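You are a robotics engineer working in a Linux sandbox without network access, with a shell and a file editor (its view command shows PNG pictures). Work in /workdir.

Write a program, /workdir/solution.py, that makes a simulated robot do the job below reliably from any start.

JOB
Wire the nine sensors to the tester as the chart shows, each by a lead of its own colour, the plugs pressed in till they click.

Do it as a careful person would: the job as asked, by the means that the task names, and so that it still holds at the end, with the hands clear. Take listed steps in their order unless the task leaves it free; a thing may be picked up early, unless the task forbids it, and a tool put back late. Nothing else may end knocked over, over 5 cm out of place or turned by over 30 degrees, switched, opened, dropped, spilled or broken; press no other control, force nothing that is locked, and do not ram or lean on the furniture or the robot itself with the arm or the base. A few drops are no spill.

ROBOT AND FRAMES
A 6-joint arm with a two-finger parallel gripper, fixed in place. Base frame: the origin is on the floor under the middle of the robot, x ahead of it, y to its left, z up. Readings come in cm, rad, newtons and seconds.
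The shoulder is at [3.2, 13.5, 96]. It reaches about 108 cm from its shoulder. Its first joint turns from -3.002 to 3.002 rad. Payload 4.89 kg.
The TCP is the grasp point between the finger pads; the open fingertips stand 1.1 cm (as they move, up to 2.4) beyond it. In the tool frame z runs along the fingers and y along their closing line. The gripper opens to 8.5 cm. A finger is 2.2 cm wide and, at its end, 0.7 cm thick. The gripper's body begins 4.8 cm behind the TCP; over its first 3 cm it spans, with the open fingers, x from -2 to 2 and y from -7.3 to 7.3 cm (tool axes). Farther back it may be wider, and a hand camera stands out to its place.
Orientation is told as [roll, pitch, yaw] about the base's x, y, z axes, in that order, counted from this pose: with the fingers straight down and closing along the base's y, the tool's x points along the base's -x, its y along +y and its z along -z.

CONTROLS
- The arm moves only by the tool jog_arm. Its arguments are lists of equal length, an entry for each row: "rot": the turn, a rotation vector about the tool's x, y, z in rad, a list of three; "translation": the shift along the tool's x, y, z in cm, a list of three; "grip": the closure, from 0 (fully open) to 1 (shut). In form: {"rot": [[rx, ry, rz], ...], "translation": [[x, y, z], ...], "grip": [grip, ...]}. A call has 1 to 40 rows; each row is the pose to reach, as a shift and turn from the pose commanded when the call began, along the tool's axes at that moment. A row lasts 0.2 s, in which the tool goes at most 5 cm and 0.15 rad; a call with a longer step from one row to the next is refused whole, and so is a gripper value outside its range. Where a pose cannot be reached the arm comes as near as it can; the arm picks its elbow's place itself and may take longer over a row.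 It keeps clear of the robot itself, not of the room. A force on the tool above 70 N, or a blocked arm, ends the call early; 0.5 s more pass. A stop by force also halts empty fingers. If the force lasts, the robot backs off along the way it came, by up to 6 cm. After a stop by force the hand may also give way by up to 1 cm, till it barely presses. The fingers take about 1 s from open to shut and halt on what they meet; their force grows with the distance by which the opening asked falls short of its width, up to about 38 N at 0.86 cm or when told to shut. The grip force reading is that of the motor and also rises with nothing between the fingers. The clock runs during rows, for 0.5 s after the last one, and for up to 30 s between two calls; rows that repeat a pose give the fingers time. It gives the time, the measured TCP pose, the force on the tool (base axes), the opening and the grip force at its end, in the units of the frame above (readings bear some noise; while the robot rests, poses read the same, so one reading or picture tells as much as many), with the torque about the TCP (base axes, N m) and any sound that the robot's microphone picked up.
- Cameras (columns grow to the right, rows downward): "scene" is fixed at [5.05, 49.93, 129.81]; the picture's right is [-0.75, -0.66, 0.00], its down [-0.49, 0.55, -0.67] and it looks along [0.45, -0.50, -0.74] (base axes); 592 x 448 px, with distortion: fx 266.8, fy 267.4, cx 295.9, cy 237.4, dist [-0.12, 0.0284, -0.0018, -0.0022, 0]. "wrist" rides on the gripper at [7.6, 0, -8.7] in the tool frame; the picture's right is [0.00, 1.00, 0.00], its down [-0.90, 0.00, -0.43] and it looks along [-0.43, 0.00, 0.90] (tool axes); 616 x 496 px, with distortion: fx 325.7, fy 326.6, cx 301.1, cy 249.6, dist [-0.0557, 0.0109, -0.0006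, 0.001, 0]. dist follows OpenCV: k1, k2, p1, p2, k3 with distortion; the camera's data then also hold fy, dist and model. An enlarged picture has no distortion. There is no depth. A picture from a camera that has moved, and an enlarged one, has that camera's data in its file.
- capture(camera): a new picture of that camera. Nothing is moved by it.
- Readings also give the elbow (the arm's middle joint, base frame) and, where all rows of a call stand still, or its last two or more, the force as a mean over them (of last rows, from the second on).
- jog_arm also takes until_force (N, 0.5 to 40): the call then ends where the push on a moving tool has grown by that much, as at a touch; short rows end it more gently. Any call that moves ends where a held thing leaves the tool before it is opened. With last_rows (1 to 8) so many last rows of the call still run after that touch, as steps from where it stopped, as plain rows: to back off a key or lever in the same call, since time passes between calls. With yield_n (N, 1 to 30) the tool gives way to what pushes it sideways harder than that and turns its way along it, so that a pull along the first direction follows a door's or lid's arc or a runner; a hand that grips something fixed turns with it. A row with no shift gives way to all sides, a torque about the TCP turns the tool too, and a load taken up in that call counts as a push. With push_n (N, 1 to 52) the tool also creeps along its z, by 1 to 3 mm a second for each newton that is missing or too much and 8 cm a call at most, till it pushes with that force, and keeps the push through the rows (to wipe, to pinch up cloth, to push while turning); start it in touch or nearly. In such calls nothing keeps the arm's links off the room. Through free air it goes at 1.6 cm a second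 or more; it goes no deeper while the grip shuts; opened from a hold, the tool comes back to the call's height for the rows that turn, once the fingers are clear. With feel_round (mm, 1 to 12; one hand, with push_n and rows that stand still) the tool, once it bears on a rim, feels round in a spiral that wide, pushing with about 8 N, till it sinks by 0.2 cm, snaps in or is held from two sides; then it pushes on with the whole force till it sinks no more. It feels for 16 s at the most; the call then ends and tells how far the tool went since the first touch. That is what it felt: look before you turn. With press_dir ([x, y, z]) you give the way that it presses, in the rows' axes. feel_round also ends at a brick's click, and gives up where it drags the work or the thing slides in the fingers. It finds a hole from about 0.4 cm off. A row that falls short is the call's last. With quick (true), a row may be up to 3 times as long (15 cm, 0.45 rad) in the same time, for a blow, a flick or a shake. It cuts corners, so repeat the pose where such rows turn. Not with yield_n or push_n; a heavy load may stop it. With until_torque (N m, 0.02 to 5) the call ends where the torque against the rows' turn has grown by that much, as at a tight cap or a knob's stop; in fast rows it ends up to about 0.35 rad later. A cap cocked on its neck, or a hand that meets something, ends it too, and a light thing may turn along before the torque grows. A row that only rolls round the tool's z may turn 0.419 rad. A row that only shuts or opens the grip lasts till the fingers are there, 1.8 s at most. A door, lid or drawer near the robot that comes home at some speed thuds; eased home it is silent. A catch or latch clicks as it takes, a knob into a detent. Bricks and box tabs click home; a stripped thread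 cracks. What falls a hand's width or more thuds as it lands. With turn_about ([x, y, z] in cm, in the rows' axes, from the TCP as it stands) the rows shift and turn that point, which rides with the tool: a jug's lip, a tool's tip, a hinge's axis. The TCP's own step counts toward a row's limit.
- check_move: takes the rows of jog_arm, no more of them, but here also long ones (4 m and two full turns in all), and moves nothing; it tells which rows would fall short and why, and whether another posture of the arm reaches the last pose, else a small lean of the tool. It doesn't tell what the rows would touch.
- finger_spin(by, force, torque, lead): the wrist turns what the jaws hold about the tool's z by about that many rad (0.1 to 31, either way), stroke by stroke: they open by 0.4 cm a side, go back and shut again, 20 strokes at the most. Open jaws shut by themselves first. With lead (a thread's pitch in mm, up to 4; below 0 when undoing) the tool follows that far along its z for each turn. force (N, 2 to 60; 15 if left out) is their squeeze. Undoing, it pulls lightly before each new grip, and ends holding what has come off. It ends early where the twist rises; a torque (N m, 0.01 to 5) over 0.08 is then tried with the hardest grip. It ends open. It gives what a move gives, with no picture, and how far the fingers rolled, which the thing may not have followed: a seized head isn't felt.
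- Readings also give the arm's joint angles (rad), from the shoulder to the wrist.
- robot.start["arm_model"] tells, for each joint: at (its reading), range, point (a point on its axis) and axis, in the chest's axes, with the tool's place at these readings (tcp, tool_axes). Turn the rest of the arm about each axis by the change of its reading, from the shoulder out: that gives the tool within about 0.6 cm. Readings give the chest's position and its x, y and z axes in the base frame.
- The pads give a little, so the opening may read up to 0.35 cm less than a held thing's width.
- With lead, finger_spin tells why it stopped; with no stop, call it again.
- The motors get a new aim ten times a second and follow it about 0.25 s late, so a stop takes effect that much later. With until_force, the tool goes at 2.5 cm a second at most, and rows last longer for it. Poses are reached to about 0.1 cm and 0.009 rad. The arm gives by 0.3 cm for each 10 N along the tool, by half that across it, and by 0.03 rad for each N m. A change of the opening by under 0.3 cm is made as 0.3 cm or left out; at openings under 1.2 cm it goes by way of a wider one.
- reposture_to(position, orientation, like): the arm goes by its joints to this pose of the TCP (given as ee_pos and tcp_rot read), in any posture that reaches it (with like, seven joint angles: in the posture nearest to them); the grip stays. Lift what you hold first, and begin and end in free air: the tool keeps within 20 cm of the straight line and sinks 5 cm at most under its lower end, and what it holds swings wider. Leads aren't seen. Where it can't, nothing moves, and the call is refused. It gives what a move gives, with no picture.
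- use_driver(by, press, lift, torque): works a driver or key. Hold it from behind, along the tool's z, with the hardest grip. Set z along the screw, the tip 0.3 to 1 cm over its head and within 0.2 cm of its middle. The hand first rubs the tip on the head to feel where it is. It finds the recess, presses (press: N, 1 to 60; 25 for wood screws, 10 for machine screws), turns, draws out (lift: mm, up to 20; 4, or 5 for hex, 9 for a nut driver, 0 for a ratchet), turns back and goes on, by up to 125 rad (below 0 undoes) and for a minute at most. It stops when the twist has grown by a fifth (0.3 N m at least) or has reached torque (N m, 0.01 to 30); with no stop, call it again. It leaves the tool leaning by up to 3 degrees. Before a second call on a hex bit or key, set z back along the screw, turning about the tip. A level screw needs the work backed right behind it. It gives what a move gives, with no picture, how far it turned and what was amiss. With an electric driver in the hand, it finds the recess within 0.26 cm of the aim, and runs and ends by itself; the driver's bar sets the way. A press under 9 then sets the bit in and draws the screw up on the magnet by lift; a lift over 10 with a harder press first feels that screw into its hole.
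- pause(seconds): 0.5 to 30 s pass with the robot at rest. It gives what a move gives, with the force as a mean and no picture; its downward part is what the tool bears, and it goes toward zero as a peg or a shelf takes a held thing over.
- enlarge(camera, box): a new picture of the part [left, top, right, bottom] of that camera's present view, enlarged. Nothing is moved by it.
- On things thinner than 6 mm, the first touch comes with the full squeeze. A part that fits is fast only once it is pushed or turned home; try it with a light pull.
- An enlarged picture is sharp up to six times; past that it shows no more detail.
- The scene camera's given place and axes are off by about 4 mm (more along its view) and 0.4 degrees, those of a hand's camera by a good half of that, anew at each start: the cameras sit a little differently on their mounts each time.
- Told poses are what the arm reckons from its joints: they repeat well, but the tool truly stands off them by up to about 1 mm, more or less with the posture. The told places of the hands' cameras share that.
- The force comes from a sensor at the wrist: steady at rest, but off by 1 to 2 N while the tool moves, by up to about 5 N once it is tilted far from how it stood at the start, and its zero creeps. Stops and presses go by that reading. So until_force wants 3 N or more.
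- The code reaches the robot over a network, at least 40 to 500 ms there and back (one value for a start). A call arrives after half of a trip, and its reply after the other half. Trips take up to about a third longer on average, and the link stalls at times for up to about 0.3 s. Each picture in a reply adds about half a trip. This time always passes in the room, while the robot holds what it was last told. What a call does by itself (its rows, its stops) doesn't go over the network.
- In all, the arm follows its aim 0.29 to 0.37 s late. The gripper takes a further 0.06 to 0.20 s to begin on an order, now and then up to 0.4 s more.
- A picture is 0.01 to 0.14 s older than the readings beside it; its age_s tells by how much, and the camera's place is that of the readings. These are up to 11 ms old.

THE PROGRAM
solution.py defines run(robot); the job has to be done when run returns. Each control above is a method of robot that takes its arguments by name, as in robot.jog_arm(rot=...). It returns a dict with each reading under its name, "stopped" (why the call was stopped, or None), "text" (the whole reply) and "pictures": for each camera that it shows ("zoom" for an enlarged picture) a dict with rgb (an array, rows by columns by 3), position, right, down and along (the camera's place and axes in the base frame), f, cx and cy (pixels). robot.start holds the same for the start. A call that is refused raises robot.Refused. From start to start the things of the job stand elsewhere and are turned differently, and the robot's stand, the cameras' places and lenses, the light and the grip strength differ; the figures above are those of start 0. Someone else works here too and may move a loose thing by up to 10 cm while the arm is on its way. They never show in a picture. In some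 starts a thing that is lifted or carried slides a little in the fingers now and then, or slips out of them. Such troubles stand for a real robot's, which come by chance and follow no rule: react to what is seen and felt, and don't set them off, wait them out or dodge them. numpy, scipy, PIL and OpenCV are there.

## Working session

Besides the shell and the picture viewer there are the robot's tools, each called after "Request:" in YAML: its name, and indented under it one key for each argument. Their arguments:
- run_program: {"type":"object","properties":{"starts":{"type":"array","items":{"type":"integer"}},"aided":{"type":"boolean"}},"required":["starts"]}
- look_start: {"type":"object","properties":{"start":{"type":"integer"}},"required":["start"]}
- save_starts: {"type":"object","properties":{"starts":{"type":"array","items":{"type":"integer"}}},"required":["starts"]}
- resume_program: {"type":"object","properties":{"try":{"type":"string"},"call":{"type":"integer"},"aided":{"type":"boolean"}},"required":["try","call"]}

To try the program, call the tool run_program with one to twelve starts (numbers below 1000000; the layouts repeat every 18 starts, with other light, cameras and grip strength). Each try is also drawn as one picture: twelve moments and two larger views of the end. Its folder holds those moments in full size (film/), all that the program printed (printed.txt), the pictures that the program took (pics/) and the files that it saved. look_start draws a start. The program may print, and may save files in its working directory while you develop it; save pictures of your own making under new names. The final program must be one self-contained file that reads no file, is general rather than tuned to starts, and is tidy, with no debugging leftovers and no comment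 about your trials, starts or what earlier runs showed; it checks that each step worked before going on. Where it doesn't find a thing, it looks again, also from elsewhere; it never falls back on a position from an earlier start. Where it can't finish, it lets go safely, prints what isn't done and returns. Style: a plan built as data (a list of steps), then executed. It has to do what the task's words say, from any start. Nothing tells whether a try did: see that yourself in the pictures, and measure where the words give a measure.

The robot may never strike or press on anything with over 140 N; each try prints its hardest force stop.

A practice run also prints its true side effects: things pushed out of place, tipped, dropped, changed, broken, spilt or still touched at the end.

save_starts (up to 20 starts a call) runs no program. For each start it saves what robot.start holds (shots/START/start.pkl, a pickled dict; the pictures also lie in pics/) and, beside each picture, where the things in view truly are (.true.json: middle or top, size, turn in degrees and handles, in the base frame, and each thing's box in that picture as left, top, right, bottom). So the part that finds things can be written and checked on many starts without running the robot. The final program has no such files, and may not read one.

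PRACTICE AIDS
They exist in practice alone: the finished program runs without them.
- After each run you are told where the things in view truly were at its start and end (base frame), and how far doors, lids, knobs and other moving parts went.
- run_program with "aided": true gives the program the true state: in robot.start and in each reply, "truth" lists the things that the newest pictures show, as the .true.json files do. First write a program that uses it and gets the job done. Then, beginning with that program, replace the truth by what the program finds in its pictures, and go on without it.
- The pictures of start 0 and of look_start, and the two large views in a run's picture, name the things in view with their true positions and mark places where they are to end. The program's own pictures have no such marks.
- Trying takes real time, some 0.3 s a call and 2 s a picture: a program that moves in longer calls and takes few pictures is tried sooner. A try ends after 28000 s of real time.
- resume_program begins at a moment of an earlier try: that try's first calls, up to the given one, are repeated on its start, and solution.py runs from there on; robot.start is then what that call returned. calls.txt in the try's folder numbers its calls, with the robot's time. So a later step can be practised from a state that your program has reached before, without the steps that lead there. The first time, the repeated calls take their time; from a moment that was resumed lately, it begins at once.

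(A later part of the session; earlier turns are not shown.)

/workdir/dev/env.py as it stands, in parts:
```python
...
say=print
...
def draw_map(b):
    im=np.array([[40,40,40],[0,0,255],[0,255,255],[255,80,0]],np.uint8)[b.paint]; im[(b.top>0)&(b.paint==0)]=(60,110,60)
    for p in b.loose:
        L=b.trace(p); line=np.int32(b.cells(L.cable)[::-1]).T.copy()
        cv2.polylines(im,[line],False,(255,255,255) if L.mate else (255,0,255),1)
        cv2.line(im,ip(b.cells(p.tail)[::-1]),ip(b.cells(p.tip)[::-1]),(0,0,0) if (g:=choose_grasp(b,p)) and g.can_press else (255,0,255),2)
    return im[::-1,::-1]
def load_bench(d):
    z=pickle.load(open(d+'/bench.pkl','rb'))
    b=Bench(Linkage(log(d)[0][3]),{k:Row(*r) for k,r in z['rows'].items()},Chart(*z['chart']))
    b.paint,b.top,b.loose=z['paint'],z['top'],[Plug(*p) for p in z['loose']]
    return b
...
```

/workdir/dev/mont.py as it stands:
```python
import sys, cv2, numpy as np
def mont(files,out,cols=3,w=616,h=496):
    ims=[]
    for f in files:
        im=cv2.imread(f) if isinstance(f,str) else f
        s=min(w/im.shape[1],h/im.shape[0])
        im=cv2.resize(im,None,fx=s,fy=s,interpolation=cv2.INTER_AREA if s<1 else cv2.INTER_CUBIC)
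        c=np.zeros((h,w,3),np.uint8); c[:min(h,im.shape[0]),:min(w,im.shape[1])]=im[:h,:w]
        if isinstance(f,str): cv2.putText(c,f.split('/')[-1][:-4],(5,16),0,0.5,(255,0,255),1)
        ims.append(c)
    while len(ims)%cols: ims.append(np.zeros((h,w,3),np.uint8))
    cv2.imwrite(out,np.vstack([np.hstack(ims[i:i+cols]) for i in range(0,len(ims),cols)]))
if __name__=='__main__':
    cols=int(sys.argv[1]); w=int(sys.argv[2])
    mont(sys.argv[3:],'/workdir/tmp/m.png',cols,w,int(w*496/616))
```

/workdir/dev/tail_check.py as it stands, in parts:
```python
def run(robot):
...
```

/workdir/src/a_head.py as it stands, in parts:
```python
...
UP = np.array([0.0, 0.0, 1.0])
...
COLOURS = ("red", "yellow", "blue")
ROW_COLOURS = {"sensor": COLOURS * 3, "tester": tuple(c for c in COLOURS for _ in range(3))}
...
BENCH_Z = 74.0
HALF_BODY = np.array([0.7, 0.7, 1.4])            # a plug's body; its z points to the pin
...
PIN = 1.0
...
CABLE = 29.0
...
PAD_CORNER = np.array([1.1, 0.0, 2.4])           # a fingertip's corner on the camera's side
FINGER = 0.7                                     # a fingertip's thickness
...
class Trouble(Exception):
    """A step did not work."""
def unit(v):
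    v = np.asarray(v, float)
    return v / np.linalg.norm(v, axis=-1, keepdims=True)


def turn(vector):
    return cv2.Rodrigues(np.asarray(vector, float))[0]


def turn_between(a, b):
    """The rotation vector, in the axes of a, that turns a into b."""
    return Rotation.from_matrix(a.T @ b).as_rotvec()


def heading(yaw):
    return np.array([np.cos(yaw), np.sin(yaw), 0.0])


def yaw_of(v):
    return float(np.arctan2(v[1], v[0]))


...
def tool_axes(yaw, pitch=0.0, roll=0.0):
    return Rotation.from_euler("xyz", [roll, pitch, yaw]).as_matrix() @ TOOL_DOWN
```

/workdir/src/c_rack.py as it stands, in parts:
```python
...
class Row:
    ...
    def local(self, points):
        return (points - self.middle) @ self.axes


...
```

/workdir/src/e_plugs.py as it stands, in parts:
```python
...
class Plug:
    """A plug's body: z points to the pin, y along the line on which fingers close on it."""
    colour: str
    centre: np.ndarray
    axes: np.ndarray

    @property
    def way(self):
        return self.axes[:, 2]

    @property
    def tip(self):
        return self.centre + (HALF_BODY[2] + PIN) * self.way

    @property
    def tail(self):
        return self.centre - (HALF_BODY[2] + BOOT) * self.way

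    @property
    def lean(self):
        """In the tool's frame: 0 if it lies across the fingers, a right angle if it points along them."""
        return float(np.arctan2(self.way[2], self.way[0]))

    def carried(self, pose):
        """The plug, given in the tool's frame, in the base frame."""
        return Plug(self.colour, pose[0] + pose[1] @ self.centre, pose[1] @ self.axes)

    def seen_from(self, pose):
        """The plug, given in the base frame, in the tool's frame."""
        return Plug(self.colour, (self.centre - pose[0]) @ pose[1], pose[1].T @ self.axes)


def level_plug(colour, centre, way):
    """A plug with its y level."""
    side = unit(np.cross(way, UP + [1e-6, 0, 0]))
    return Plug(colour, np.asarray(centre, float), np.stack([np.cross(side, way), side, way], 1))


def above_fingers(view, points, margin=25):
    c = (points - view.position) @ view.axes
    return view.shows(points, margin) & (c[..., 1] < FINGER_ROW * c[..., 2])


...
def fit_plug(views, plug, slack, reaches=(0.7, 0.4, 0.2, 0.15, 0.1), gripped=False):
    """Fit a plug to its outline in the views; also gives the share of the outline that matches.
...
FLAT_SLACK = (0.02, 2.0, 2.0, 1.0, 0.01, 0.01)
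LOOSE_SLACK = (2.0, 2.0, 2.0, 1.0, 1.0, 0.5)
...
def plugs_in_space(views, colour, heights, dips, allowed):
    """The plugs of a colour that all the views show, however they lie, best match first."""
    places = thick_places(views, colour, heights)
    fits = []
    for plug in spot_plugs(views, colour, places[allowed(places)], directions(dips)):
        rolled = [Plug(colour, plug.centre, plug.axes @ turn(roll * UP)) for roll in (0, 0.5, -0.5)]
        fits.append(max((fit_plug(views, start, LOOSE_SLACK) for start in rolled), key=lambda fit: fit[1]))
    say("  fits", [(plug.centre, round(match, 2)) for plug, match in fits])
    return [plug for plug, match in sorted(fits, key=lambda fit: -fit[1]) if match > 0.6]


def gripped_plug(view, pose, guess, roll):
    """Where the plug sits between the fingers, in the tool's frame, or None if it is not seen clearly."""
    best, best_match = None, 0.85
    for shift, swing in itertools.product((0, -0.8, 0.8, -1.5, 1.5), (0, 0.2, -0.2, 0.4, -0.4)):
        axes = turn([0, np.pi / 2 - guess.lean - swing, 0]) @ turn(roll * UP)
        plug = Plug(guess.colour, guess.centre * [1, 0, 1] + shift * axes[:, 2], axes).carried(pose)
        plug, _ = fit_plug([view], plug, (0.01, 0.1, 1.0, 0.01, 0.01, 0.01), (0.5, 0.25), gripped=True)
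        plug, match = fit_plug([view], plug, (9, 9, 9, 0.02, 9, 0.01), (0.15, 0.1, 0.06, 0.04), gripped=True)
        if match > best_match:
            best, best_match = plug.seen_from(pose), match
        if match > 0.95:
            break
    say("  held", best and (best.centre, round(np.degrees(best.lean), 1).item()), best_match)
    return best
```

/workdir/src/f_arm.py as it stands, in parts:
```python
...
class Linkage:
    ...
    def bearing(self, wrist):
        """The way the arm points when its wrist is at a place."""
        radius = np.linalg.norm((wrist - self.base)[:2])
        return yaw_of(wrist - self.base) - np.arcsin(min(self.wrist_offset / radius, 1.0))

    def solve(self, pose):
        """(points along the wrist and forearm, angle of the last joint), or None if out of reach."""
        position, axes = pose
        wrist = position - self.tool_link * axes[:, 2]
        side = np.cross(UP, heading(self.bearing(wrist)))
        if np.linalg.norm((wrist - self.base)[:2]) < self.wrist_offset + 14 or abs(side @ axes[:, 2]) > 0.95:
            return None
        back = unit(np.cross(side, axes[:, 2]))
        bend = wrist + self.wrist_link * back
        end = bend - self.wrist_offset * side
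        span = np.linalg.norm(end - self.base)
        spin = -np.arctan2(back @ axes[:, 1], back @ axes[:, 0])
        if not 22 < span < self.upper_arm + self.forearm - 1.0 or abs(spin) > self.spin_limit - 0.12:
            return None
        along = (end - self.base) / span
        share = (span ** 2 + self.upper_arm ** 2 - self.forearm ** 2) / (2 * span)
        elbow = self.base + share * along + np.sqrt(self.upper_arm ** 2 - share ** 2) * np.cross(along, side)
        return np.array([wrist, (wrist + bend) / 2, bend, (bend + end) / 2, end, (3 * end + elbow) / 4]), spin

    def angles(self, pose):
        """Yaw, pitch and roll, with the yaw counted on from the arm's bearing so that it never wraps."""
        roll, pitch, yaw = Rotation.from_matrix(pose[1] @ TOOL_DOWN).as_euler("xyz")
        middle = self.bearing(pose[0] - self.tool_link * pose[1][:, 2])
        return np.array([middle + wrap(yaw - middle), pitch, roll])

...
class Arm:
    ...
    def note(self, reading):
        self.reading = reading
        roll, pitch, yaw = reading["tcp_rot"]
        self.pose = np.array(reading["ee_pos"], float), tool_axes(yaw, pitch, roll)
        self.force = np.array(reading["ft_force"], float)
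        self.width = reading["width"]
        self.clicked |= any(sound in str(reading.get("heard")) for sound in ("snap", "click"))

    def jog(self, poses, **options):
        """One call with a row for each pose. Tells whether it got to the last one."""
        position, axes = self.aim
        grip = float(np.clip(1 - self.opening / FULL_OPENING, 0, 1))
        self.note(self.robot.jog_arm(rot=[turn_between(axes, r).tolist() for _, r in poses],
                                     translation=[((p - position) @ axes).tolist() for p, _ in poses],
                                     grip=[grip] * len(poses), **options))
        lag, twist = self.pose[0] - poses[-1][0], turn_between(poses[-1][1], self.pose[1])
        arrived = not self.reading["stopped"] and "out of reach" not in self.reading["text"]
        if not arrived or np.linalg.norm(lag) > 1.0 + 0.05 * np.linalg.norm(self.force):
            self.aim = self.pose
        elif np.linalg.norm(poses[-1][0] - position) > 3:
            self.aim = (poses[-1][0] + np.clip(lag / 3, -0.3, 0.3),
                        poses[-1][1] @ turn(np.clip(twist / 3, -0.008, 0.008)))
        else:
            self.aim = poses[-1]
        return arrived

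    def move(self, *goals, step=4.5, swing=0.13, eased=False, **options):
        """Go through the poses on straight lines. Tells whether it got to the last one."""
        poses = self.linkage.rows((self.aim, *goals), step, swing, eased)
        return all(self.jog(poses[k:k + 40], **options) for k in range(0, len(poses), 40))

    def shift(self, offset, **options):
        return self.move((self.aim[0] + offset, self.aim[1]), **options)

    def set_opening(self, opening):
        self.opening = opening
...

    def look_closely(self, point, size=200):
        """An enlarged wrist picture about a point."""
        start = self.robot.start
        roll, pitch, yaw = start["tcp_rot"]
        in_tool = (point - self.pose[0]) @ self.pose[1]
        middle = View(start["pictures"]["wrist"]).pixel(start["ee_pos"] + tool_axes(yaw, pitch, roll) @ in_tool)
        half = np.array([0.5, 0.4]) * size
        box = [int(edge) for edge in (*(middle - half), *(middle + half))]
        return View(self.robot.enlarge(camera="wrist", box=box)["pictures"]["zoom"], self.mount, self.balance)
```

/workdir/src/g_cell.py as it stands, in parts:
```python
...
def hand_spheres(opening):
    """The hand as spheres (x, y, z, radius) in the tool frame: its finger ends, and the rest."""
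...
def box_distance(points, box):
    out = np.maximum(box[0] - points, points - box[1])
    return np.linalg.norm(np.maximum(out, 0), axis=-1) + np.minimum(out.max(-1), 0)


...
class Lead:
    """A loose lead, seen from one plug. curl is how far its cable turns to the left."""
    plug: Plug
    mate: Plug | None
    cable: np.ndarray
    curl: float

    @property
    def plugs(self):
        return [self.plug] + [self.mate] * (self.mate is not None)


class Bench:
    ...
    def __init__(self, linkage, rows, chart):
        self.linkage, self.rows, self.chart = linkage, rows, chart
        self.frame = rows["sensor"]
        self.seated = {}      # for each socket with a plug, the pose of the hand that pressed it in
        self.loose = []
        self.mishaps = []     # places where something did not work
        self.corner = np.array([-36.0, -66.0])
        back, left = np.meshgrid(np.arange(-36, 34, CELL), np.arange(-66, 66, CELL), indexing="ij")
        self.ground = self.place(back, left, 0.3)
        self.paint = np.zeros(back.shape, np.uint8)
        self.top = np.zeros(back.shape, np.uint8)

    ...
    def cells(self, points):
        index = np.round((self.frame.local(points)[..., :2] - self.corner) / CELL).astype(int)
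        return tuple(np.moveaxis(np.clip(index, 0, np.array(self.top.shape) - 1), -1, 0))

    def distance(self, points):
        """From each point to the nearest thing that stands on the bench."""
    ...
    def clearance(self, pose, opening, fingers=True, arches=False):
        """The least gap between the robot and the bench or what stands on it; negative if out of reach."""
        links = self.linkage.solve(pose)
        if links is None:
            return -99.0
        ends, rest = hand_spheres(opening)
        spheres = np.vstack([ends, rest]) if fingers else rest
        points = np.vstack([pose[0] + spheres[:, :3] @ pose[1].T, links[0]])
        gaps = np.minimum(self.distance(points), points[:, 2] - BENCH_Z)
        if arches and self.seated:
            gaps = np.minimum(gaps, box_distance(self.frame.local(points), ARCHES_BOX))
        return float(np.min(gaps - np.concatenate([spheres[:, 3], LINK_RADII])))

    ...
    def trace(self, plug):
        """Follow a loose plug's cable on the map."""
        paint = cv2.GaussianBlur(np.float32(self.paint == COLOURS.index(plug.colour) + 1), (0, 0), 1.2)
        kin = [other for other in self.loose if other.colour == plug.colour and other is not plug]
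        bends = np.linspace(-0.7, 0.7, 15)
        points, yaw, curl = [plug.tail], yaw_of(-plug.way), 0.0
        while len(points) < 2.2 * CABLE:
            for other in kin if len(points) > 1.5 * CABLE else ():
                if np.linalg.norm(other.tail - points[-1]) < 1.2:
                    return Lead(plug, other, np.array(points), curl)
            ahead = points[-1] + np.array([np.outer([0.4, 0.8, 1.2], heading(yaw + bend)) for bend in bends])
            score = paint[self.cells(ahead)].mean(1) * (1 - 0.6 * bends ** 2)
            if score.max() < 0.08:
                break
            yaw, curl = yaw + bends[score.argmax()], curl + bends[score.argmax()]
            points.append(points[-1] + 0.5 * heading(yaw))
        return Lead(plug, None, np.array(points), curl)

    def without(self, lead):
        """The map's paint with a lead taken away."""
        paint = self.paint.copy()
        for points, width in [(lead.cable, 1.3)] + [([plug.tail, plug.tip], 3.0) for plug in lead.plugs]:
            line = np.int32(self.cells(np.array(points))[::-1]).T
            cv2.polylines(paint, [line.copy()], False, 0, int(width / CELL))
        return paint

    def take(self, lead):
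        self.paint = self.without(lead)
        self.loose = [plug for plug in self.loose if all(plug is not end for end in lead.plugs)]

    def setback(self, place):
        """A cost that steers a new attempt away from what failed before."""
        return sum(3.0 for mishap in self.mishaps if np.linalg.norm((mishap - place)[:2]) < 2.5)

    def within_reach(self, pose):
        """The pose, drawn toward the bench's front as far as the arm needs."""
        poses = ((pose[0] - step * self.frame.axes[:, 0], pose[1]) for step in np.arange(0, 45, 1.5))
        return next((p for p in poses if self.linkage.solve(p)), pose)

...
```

```bash
cd /workdir && python3 - <<'E'
import re
def sub(f,a,b,n=1):
    s=open(f).read(); assert s.count(a)>=1,(f,a); open(f,'w').write(s.replace(a,b,n))
# arm
sub('src/f_arm.py','''        if not 22 < span < self.upper_arm + self.forearm - 1.0 or abs(spin) > self.spin_limit - 0.12:
            return None
''','''        shortest = 22 if end[2] > self.base[2] else 31
        if not shortest < span < self.upper_arm + self.forearm - 1.0 or abs(spin) > self.spin_limit - 0.12:
            return None
''')
sub('src/f_arm.py','''        return np.array([wrist, (wrist''','''        if side @ axes[:, 2] < -0.8 and back @ unit(end - elbow) > -0.85:     # the hand folds against the forearm
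            return None
        return np.array([wrist, (wrist''')
sub('src/f_arm.py','''(3 * end + elbow) / 4]), spin''','''(3 * end + elbow) / 4])''')
sub('src/f_arm.py','''"""(points along the wrist and forearm, angle of the last joint), or None if out of reach."""''','''"""Points along the wrist and forearm, or None if the pose is out of reach."""''')
sub('src/f_arm.py','''    def angles(self, pose):''','''    def reaches(self, pose):
        return self.solve(pose) is not None

    def angles(self, pose):''')
sub('src/f_arm.py','''        self.note(self.robot.jog_arm(rot=[turn_between(axes, r).tolist() for _, r in poses],
                                     translation=[((p - position) @ axes).tolist() for p, _ in poses],
                                     grip=[grip] * len(poses), **options))
''','''        try:
            self.note(self.robot.jog_arm(rot=[turn_between(axes, r).tolist() for _, r in poses],
                                         translation=[((p - position) @ axes).tolist() for p, _ in poses],
                                         grip=[grip] * len(poses), **options))
        except self.robot.Refused as refusal:
            raise Trouble(f"a move was refused ({refusal})") from refusal
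''')
sub('src/f_arm.py','''    def shift(self, offset, **options):
        return self.move((self.aim[0] + offset, self.aim[1]), **options)

''','')
sub('src/f_arm.py','''        box = [int(edge)''','''        middle = np.clip(middle, half, np.array(start["pictures"]["wrist"]["rgb"].shape[1::-1]) - half - 1)
        box = [int(edge)''')
sub('src/f_arm.py','size=200','size=240')
# bench
sub('src/g_cell.py','links[0]])','links])')
sub('src/g_cell.py','if self.linkage.solve(p)), pose)','if self.linkage.reaches(p)), pose)')
sub('src/g_cell.py','''    """A loose lead, seen from one plug. curl is how far its cable turns to the left."""
    plug: Plug
    mate: Plug | None
    cable: np.ndarray
    curl: float
''','''    """A loose lead, seen from one plug, with as much of its cable as could be followed."""
    plug: Plug
    mate: Plug | None
    cable: np.ndarray

    @property
    def curl(self):
        """From -1 to 1: whether the other end lies right or left of the way that the cable sets out."""
        return float(np.clip((self.cable[-1] - self.plug.tail) @ np.cross(self.plug.way, UP) / 2, -1, 1))

    @property
    def coiled(self):
        return len(self.cable) > 1.3 * CABLE and np.linalg.norm(self.cable - self.plug.tail, axis=1).max() < 10
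''')
sub('src/g_cell.py','points, yaw, curl = [plug.tail], yaw_of(-plug.way), 0.0','points, yaw = [plug.tail], yaw_of(-plug.way)')
sub('src/g_cell.py','np.array(points), curl)','np.array(points))',2)
sub('src/g_cell.py','yaw, curl = yaw + bends[score.argmax()], curl + bends[score.argmax()]','yaw += bends[score.argmax()]')
sub('src/g_cell.py','the pose of the hand that pressed it in','the yaw of the hand that pressed it in')
# plugs
sub('src/e_plugs.py','''    def carried(self, pose):''','''    @property
    def fit_to_press(self):
        """In the tool's frame: whether the hand would stay off a socket while the plug goes home in it."""
        return 0.65 < self.lean < 1.6 and -0.6 < (PAD_CORNER - self.centre) @ self.way < HALF_BODY[2] - 0.05

    def rolled(self, angle):
        return Plug(self.colour, self.centre, self.axes @ turn(angle * UP))

    def carried(self, pose):''')
sub('src/e_plugs.py','''def above_fingers(''','''def plug_in_hand(colour, lean, centre=(-0.5, 0.0, 2.3)):
    """A plug between the fingers, in the tool's frame."""
    return Plug(colour, np.multiply(centre, [1, 0, 1]), turn([0, np.pi / 2 - lean, 0]))


def above_fingers(''')
sub('src/e_plugs.py','''        rolled = [Plug(colour, plug.centre, plug.axes @ turn(roll * UP)) for roll in (0, 0.5, -0.5)]
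        fits.append(max((fit_plug(views, start, LOOSE_SLACK) for start in rolled), key=lambda fit: fit[1]))
''','''        rolled = (fit_plug(views, plug.rolled(roll), LOOSE_SLACK) for roll in (0, 0.5, -0.5))
        fits.append(max(rolled, key=lambda fit: fit[1]))
''')
s=open('src/e_plugs.py').read()
s=s[:s.index('def gripped_plug')]+'''def plug_up_close(view, plug):
    """A loose plug as a close view shows it, or None. The hand may have pressed it flat by its cable."""
    way = heading(yaw_of(plug.way))
    flat = level_plug(plug.colour, [*plug.centre[:2], BENCH_Z + HALF_BODY[0]], way)
    best, best_match = fit_plug([view], flat, FLAT_SLACK)
    say("  flat", best_match)
    for start in (plug, best.rolled(0.5), best.rolled(-0.5)):
        if best_match < 0.85:
            seen, match = fit_plug([view], start, LOOSE_SLACK)
            if match - 0.1 > best_match and min(seen.tip[2], seen.centre[2] - 0.4) > BENCH_Z - 0.1:
                best, best_match = seen, match - 0.1
    say("  close", best_match)
    return best if best_match > 0.4 else None


def gripped_plug(view, pose, guess, roll):
    """Where the plug sits between the fingers, in the tool's frame, or None if it is not seen clearly."""
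    best, best_match = None, 0.85
    starts = [plug_in_hand(guess.colour, guess.lean, guess.centre)]
    starts += [plug_in_hand(guess.colour, lean)
               for lean in sorted(np.arange(-0.1, 1.6, 0.2), key=lambda lean: abs(lean - guess.lean))]
    for shift, start in itertools.product((0, -0.8, 0.8, -1.5, 1.5), starts):
        plug = Plug(guess.colour, start.centre + shift * start.way, start.axes).rolled(roll).carried(pose)
        plug, _ = fit_plug([view], plug, (0.01, 0.1, 1.0, 0.01, 0.01, 0.01), (0.5, 0.25), gripped=True)
        plug, match = fit_plug([view], plug, (9, 9, 9, 0.02, 9, 0.01), (0.15, 0.1, 0.06, 0.04), gripped=True)
        if match > best_match:
            best, best_match = plug.seen_from(pose), match
        if match > 0.95:
            break
    say("  held", best and (best.centre, round(np.degrees(best.lean), 1).item()), best_match)
    return best


'''
open('src/e_plugs.py','w').write(s)
E
cat > src/h_choose.py <<'E'
# ---------------------------------------------------------------- choices

CAMERA = np.array([7.6, 0.0, -8.7])
SIGHT = unit([-0.12, 0.0, 1.0])      # the middle of the wrist picture's part that the fingers leave free
GRASP_OPENING = 2.6
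HANG = 26.3                          # from a held plug's centre down to the tip of the hanging one
LOOP = 6.0                           # and how far behind the upright hand it hangs
ALONGSIDE = np.radians(105)          # the hand's yaw to the rack while it lays a lead along the sensors
REGRIP_COST = 5.0                    # of having to set a plug down and grasp it anew


@dataclass
class Grasp:
    """How the hand takes a plug. The frame's x runs along the plug, and the hand comes in along its z.

    The hand leans back over the cable, so that it is nearly upright once the plug is."""
    cost: float
    frame: np.ndarray
    lean: float
    floor: float

    def pose(self, plug, standoff=0.0):
        axes = self.frame @ turn([0, self.lean, 0])
        # The pads end short of the plug's shoulder, or they would land on the socket before it does.
        forth = np.clip(0.8 - PAD_CORNER[0] * np.cos(self.lean), 0, 0.25)
        tips = plug.centre + self.frame @ [forth, 0, 0.9 - PAD_CORNER[0] * abs(np.sin(self.lean))]
        tips[2] = max(tips[2], self.floor + np.abs(axes[2, :2]) @ [PAD_CORNER[0], GRASP_OPENING / 2 + FINGER - 0.4])
        return tips - PAD_CORNER[2] * axes[:, 2] - standoff * self.frame[:, 2], axes


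def raised(pose, height):
    return pose[0] + height * UP, pose[1]


def viewpoint(target, distance, yaw, pitch):
    axes = tool_axes(yaw, pitch)
    return target - axes @ (CAMERA + distance * SIGHT), axes


def upright_pose(held, tip, yaw):
    """The pose that sets a held plug upright with its tip at a place; the cable leaves toward yaw."""
    axes = tool_axes(yaw, held.lean - np.pi / 2)
    return tip - axes @ held.tip, axes


def hanging_pose(bench, held, place, height, yaw):
    """The pose in which a lead, held at that height above the bench, hangs over a place."""
    middle = bench.linkage.bearing(place - LOOP * heading(yaw))
    yaw = np.clip(yaw, middle - 2.7, middle + 2.7)
    centre = np.array([*place[:2], BENCH_Z + height]) - LOOP * heading(yaw)
    return bench.within_reach((centre - tool_axes(yaw) @ held.centre, tool_axes(yaw)))


def possible_grasps(bench, plug, wished_lean):
    """Grasps of a plug that lies, leans or dangles, whatever is around it."""
    dip = np.arcsin(-plug.way[2]) * (plug.way[2] < -0.35)
    floor = 0.22 + (plug.centre[2] - HALF_BODY[0] if not dip and plug.centre[2] > BENCH_Z + 2.5 else BENCH_Z)
    beside = [unit((bench.socket(end) - plug.centre) * [1, 1, 0]) for end in bench.seated
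              if np.linalg.norm(bench.socket(end) - plug.centre) < 7 and ROW_COLOURS[end[0]][end[1]] == plug.colour]
    rolls, skews = (range(-180, 180, 10), (0,)) if dip else (range(-18, 19, 6), range(-16, 17, 8))
    for roll, skew in itertools.product(rolls, skews):
        frame = tool_axes(yaw_of(-plug.way) + np.radians(skew), -dip) @ turn([np.radians(roll), 0, 0])
        if dip:
            # Square to the plug's faces, from above, and beside the loop that it dangles from.
            along, across = frame[:, 1] @ plug.axes[:, :2]
            cost = 2 * abs(along * across) + 1 + frame[2, 2] + sum(2 * abs(frame[:, 2] @ way) for way in beside)
        else:
            cost = 0.25 * abs(roll) + 0.08 * abs(skew)
        for lean in (*range(60 if dip else wished_lean, 44, -5), *range(30, -46, -15)):
            firm = lean >= 45 and (dip or abs(roll) <= 6)
            more = 0.14 * max(wished_lean - lean, 0) if firm else REGRIP_COST + 0.02 * abs(lean - 15)
            yield Grasp(cost + more, frame, np.radians(lean), floor)


def choose_grasp(bench, plug, wished_lean=60):
    """The best way to grasp a loose plug, or None."""
    others = [other for other in bench.loose if 1.0 < np.linalg.norm(other.centre - plug.centre) < 20]
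    spheres = np.vstack(hand_spheres(GRASP_OPENING))
    best = None
    for grasp in sorted(possible_grasps(bench, plug, wished_lean), key=lambda grasp: grasp.cost):
        if best and best.cost <= grasp.cost:
            break
        pose, near = grasp.pose(plug), grasp.pose(plug, 2)
        points = pose[0] + spheres[:, :3] @ pose[1].T
        if pose[1][2, 2] > -0.4 or not bench.linkage.reaches(near) or min(bench.distance(points) - spheres[:, 3]) < 0.1:
            continue
        gap = min(bench.clearance(p, GRASP_OPENING, fingers=False)
                  for p in (pose, near, bench.within_reach(raised(near, 6))))
        crowd = [box_distance((points - o.centre) @ o.axes, [-HALF_BODY, HALF_BODY]) - spheres[:, 3] for o in others]
        grasp.cost += 2 * max(0.0, 1.4 - gap) + 25 * max(0.0, 0.2 - np.min(crowd, initial=1.0))
        if gap > 0.6 and (best is None or grasp.cost < best.cost):
            best = grasp
    return best


def choose_yaw(bench, held, socket, wish):
    """(cost, yaw): the way the cable is to leave the hand while it presses a held plug into a socket."""
    stubs = np.reshape([bench.socket(end) + height * UP for end in bench.seated for height in (3.8, 5.3)], (-1, 3))
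    spheres = np.vstack(hand_spheres(GRASP_OPENING))
    best = np.inf, None
    for swivel in sorted(np.radians(np.arange(-172.5, 181, 7.5)), key=abs):
        if best[0] <= abs(swivel):
            break
        pose = upright_pose(held, socket - PIN * UP, wish + swivel)
        gap = min(bench.clearance(raised(pose, rise), GRASP_OPENING, fingers=False) for rise in (0, 6))
        points = pose[0] + spheres[:, :3] @ pose[1].T
        near = np.min(np.linalg.norm(stubs[:, None] - points, axis=2) - spheres[:, 3], initial=9)
        cost = abs(swivel) + 2 * max(0.0, 1.5 - near) + max(0.0, 2.0 - gap)
        if gap > 0.4 and cost < best[0]:
            best = cost, bench.linkage.angles(pose)[0]
    if best[1] is None:
        raise Trouble("there is no room for the hand at the socket")
    return best


def choose_lane(bench, sensor, lead):
    """(cost, lane): the way from a sensor to where the lead's free plug is to lie.

    A cable's curl should keep it off the sensors, and a coil's should have the plug dangle in front of them."""
    room, socket = bench.room(bench.without(lead)), bench.frame.socket(sensor)
    options = []
    for side in (-1, 1):
        cramped, _ = choose_yaw(bench, plug_in_hand(lead.plug.colour, 1.0), socket, bench.frame.yaw + side * ALONGSIDE)
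        base = 3 * (cramped - side * lead.curl + 1) if lead.coiled else 1.5 * (cramped + side * lead.curl + 1)
        base += 1.5 * (side * (sensor - bench.chart.wiring[sensor]) < 0)
        for slant in (26, 30, 34, 38, 42):
            way = heading(bench.frame.yaw + side * np.radians(90 + slant))
            track = room[bench.cells(socket + np.outer(np.arange(14, 29), way))]
            cost = base + np.mean(np.maximum(0, 5.0 - track) ** 2) + 0.05 * abs(slant - 34)
            options.append((cost + bench.setback(socket + 20 * way), way))
    return min(options, key=lambda option: option[0])


def choose_lead(bench, sensor):
    """(cost, lead): the best of the loose leads of a sensor's colour; the lead is None if none can be got at."""
    colour, options = ROW_COLOURS["sensor"][sensor], []
    for plug in bench.loose:
        if plug.colour == colour and (grasp := choose_grasp(bench, plug)):
            lead = bench.trace(plug)
            back, left, _ = bench.frame.local(lead.cable).T
            in_the_way = np.mean((back < -5) & (np.abs(left) < 32))
            # Another lead that lies across this one is lifted with it, and stays on if it is near the hand.
            line = np.vstack([np.linspace(plug.tip, plug.tail, 16), lead.cable])
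            covered = ~np.isin(bench.paint[bench.cells(line)], (0, COLOURS.index(colour) + 1))
            crossed = bench.room(bench.without(lead))[bench.cells(lead.cable[:14])].min() < 0.9
            cost = grasp.cost + choose_lane(bench, sensor, lead)[0] + bench.setback(plug.centre)
            cost += 2 * (lead.mate is None) + 3 * min(covered.sum(), 2) + 8 * covered[:28].any() + 3 * crossed
            options.append((cost - 4 * in_the_way + 0.1 * back.mean(), lead))
    return min(options, key=lambda option: option[0], default=(30.0, None))


def choose_spot(bench, near):
    """A free place in front of the sensors for a plug, and the way for its cable to lie from there."""
    room, options = bench.room(bench.paint), []
    for left, side in itertools.product(range(-36, 37, 3), (-1, 1)):
        place, way = bench.place(-11.5, left, 0), heading(bench.frame.yaw + side * np.radians(96))
        track = room[bench.cells(place + np.outer(np.arange(-4, 22), way))]
        cost = np.mean(np.maximum(0, 5.0 - track) ** 2) + 0.02 * np.linalg.norm(place + 16 * way - near)
        options.append((cost + 0.04 * abs(left + 8 * side) + bench.setback(place), place, way))
    return min(options, key=lambda option: option[0])[1:]


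def choose_order(bench):
    """The sensors in the order that costs least.

    The tester's plugs grow as one run, so that the hand can always lean over empty sockets there."""
    sensor_of = {socket: sensor for sensor, socket in bench.chart.wiring.items()}

    def extended(run, socket):
        total, order, state = run
        state = copy.copy(state)
        cost, lead = choose_lead(state, sensor_of[socket])
        if lead:
            state.take(lead)
        state.seated = state.seated | {("sensor", sensor_of[socket]): 0.0, ("tester", socket): 0.0}
        return total + cost - len(order) * (lead is None), order + [sensor_of[socket]], state

    runs = [(0.0, [], bench)] * 10
    for size in range(1, 10):
        runs = [min(extended(runs[first + 1], first), extended(runs[first], first + size - 1), key=lambda run: run[0])
                for first in range(10 - size)]
    return runs[0][1]


E
cat > tmp/t2.py <<'E'
exec(open('/workdir/dev/env.py').read())
for k in map(int,sys.argv[1:]):
    b=load_bench(f'runs/012_start{k}'); t=time.time(); order=choose_order(b); out=f'{k} {time.time()-t:.0f}s '
    for s in order:
        c,L=choose_lead(b,s)
        if L is None: out+=f' | {s+1} none'
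        else:
            g=choose_grasp(b,L.plug); lc,lane=choose_lane(b,s,L); side=np.sign(lane@b.frame.axes[:,1])
            yc,y=choose_yaw(b,plug_in_hand('red',max(g.lean,0.87)),b.frame.socket(s),b.frame.yaw+side*ALONGSIDE)
            out+=f" | {s+1} c{c:.0f} L{np.degrees(g.lean):.0f} h{side*L.curl:.0f}{'C'*int(L.coiled)} y{side*np.degrees(y-b.frame.yaw):.0f}{'x'*int(side*(s-b.chart.wiring[s])<0)}"
            b.take(L)
        b.seated|={('sensor',s):0,('tester',b.chart.wiring[s]):0}
    print(out)
E
(python3 tmp/t2.py 0 4 5 & python3 tmp/t2.py 6 9 10 & python3 tmp/t2.py 11 12 13 & python3 tmp/t2.py 15 16 17; wait)
```

```text
15 25s  | 3 c-2 L60 h-1 y105x | 5 c1 L60 h-1 y105 | 8 c-2 L60 h-1 y105 | 9 c4 L55 h-1 y105 | 2 c1 L60 h-1 y105 | 7 c0 L60 h-0 y105x | 6 c12 L-15 h-1 y-0 | 1 c0 L60 h1 y105 | 4 c7 L50 h-1 y-0
16 22s  | 8 c-5 L60 h-1 y105 | 2 c-1 L60 h-1 y105 | 7 c2 L60 h-1 y-165 | 1 c0 L60 h0 y105 | 4 c-1 L60 h-1 y105 | 5 c1 L60 h-1 y105x | 3 c-1 L60 h-1 y90 | 9 c1 L60 h-1 y105 | 6 c5 L60 h-1 y90
17 20s  | 5 c1 L60 h-1 y105x | 8 c-2 L60 h-0 y105 | 3 c-2 L60 h-1 y105 | 9 c0 L60 h-1 y105 | 2 c-3 L60 h-1 y105 | 6 c3 L60 h-1 y105x | 7 c3 L60 h-1 y90 | 1 c1 L60 h-1 y105 | 4 c12 L60 h-1 y90x
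6 22s  | 5 c-4 L60 h-1 y105 | 3 c-2 L60 h-1 y105 | 8 c-2 L60 h-1 y105 | 9 c1 L60 h-1 y105 | 2 c-1 L60 h-1 y105 | 7 c1 L60 h-1 y105x | 6 c5 L60 h-1 y90 | 1 c2 L60 h-1 y105 | 4 c7 L60 h-0 y90
9 23s  | 2 c-0 L60 h1C y105 | 7 c-5 L60 h-1 y105 | 8 c-1 L60 h-1 y105 | 1 c0 L60 h-1 y105 | 4 c5 L60 h-1 y105 | 5 c0 L60 h-1 y105x | 3 c1 L60 h-0 y90 | 9 c1 L60 h-1 y105 | 6 c7 L55 h0 y180
10 23s  | 7 c-3 L60 h-1 y105 | 1 c2 L60 h-1 y105x | 2 c-3 L60 h-1 y105x | 8 c-2 L60 h-0 y105 | 4 c8 L0 h-1 y113 | 5 c1 L60 h-1 y105x | 3 c4 L60 h0 y90x | 9 c0 L60 h1 y105 | 6 c4 L60 h-1 y90
11 23s  | 2 c-0 L60 h-1 y105 | 7 c-4 L60 h-1 y105 | 1 c-1 L60 h-1 y105 | 8 c-2 L60 h-1 y105 | 4 c7 L-15 h-1 y113 | 5 c3 L60 h-1 y105x | 3 c4 L60 h-1 y90 | 9 c5 L60 h-0 y105 | 6 c7 L60 h-1 y90
12 24s  | 5 c-1 L60 h-1 y105x | 8 c2 L60 h-1 y105 | 3 c2 L60 h-1 y105 | 2 c-0 L60 h1 y105 | 7 c1 L60 h-1 y105x | 1 c1 L60 h-1 y105 | 9 c3 L50 h-1 y105 | 6 c9 L50 h-1 y180 | 4 c7 L60 h-1 y90
13 25s  | 7 c-5 L60 h-1 y105 | 2 c1 L55 h-1 y105x | 8 c-1 L60 h-1 y105 | 1 c1 L60 h-1 y105 | 4 c2 L60 h-1 y105 | 5 c2 L60 h-1 y105x | 3 c3 L60 h-1 y90x | 9 c1 L60 h-0 y105 | 6 c10 L45 h-1 y0
0 27s  | 2 c-5 L60 h-1 y105 | 7 c-1 L55 h-1 y105 | 8 c-3 L60 h-1 y105 | 5 c-2 L60 h-1 y105 | 1 c1 L60 h-1 y105 | 4 c7 L60 h-1 y105x | 3 c3 L60 h-1 y90 | 9 c6 L15 h-1 y105 | 6 c12 L-30 h-1 y172
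4 24s  | 2 c-4 L60 h-1 y105 | 7 c-3 L60 h-1 y105 | 8 c-3 L60 h-1 y105 | 5 c-4 L60 h-1 y105 | 3 c-0 L60 h-1 y105x | 9 c0 L60 h-1 y105 | 6 c5 L60 h-1 y90 | 1 c1 L60 h-1 y105 | 4 c6 L60 h-1 y90
5 21s  | 8 c-0 L60 h-1 y105 | 5 c-2 L60 h-1 y105 | 3 c1 L60 h-1 y105 | 2 c5 L60 h-1 y105 | 9 c1 L60 h-1 y105 | 7 c-2 L60 h-1 y105x | 6 c7 L60 h-1 y90 | 1 c-0 L60 h-1 y105 | 4 c11 L15 h-1 y-0
```

```bash
cd /workdir && cat > tmp/t3.py <<'E'
exec(open('/workdir/dev/env.py').read())
ims=[]
for k in (9,10):
    b=load_bench(f'runs/012_start{k}')
    for p in b.loose:
        L=b.trace(p)
        if p.colour=='yellow': print(k,b.frame.local(p.centre),len(L.cable),L.mate is not None,L.curl,np.linalg.norm(L.cable - p.tail, axis=1).max())
    ims.append(np.ascontiguousarray(draw_map(b)[230:360,430:600]))
mont(ims,'tmp/m.png',2,510,390)
E
python3 tmp/t3.py
```

```text
9 [ -7.82 -28.6   -5.99] 56 True 1.0 13.346624198858564
9 [ -4.69 -31.12  -5.99] 56 True -1.0 13.389576094141951
9 [-12.98  -8.18  -5.99] 44 True 1.0 4.53557392811583
9 [-9.03 -7.49 -5.99] 57 True -1.0 5.390120904522076
9 [-17.56  31.23  -5.99] 56 True -1.0 13.105990457248446
9 [-13.57  30.95  -5.99] 56 True 1.0 13.010120710222685Traceback (most recent call last):
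  File "/workdir/tmp/t3.py", line 8, in <module>
    ims.append(np.ascontiguousarray(draw_map(b)[230:360,430:600]))
                                    ~~~~~~~~^^^
  File "<string>", line 64, in draw_map
AttributeError: 'Grasp' object has no attribute 'can_press'
```

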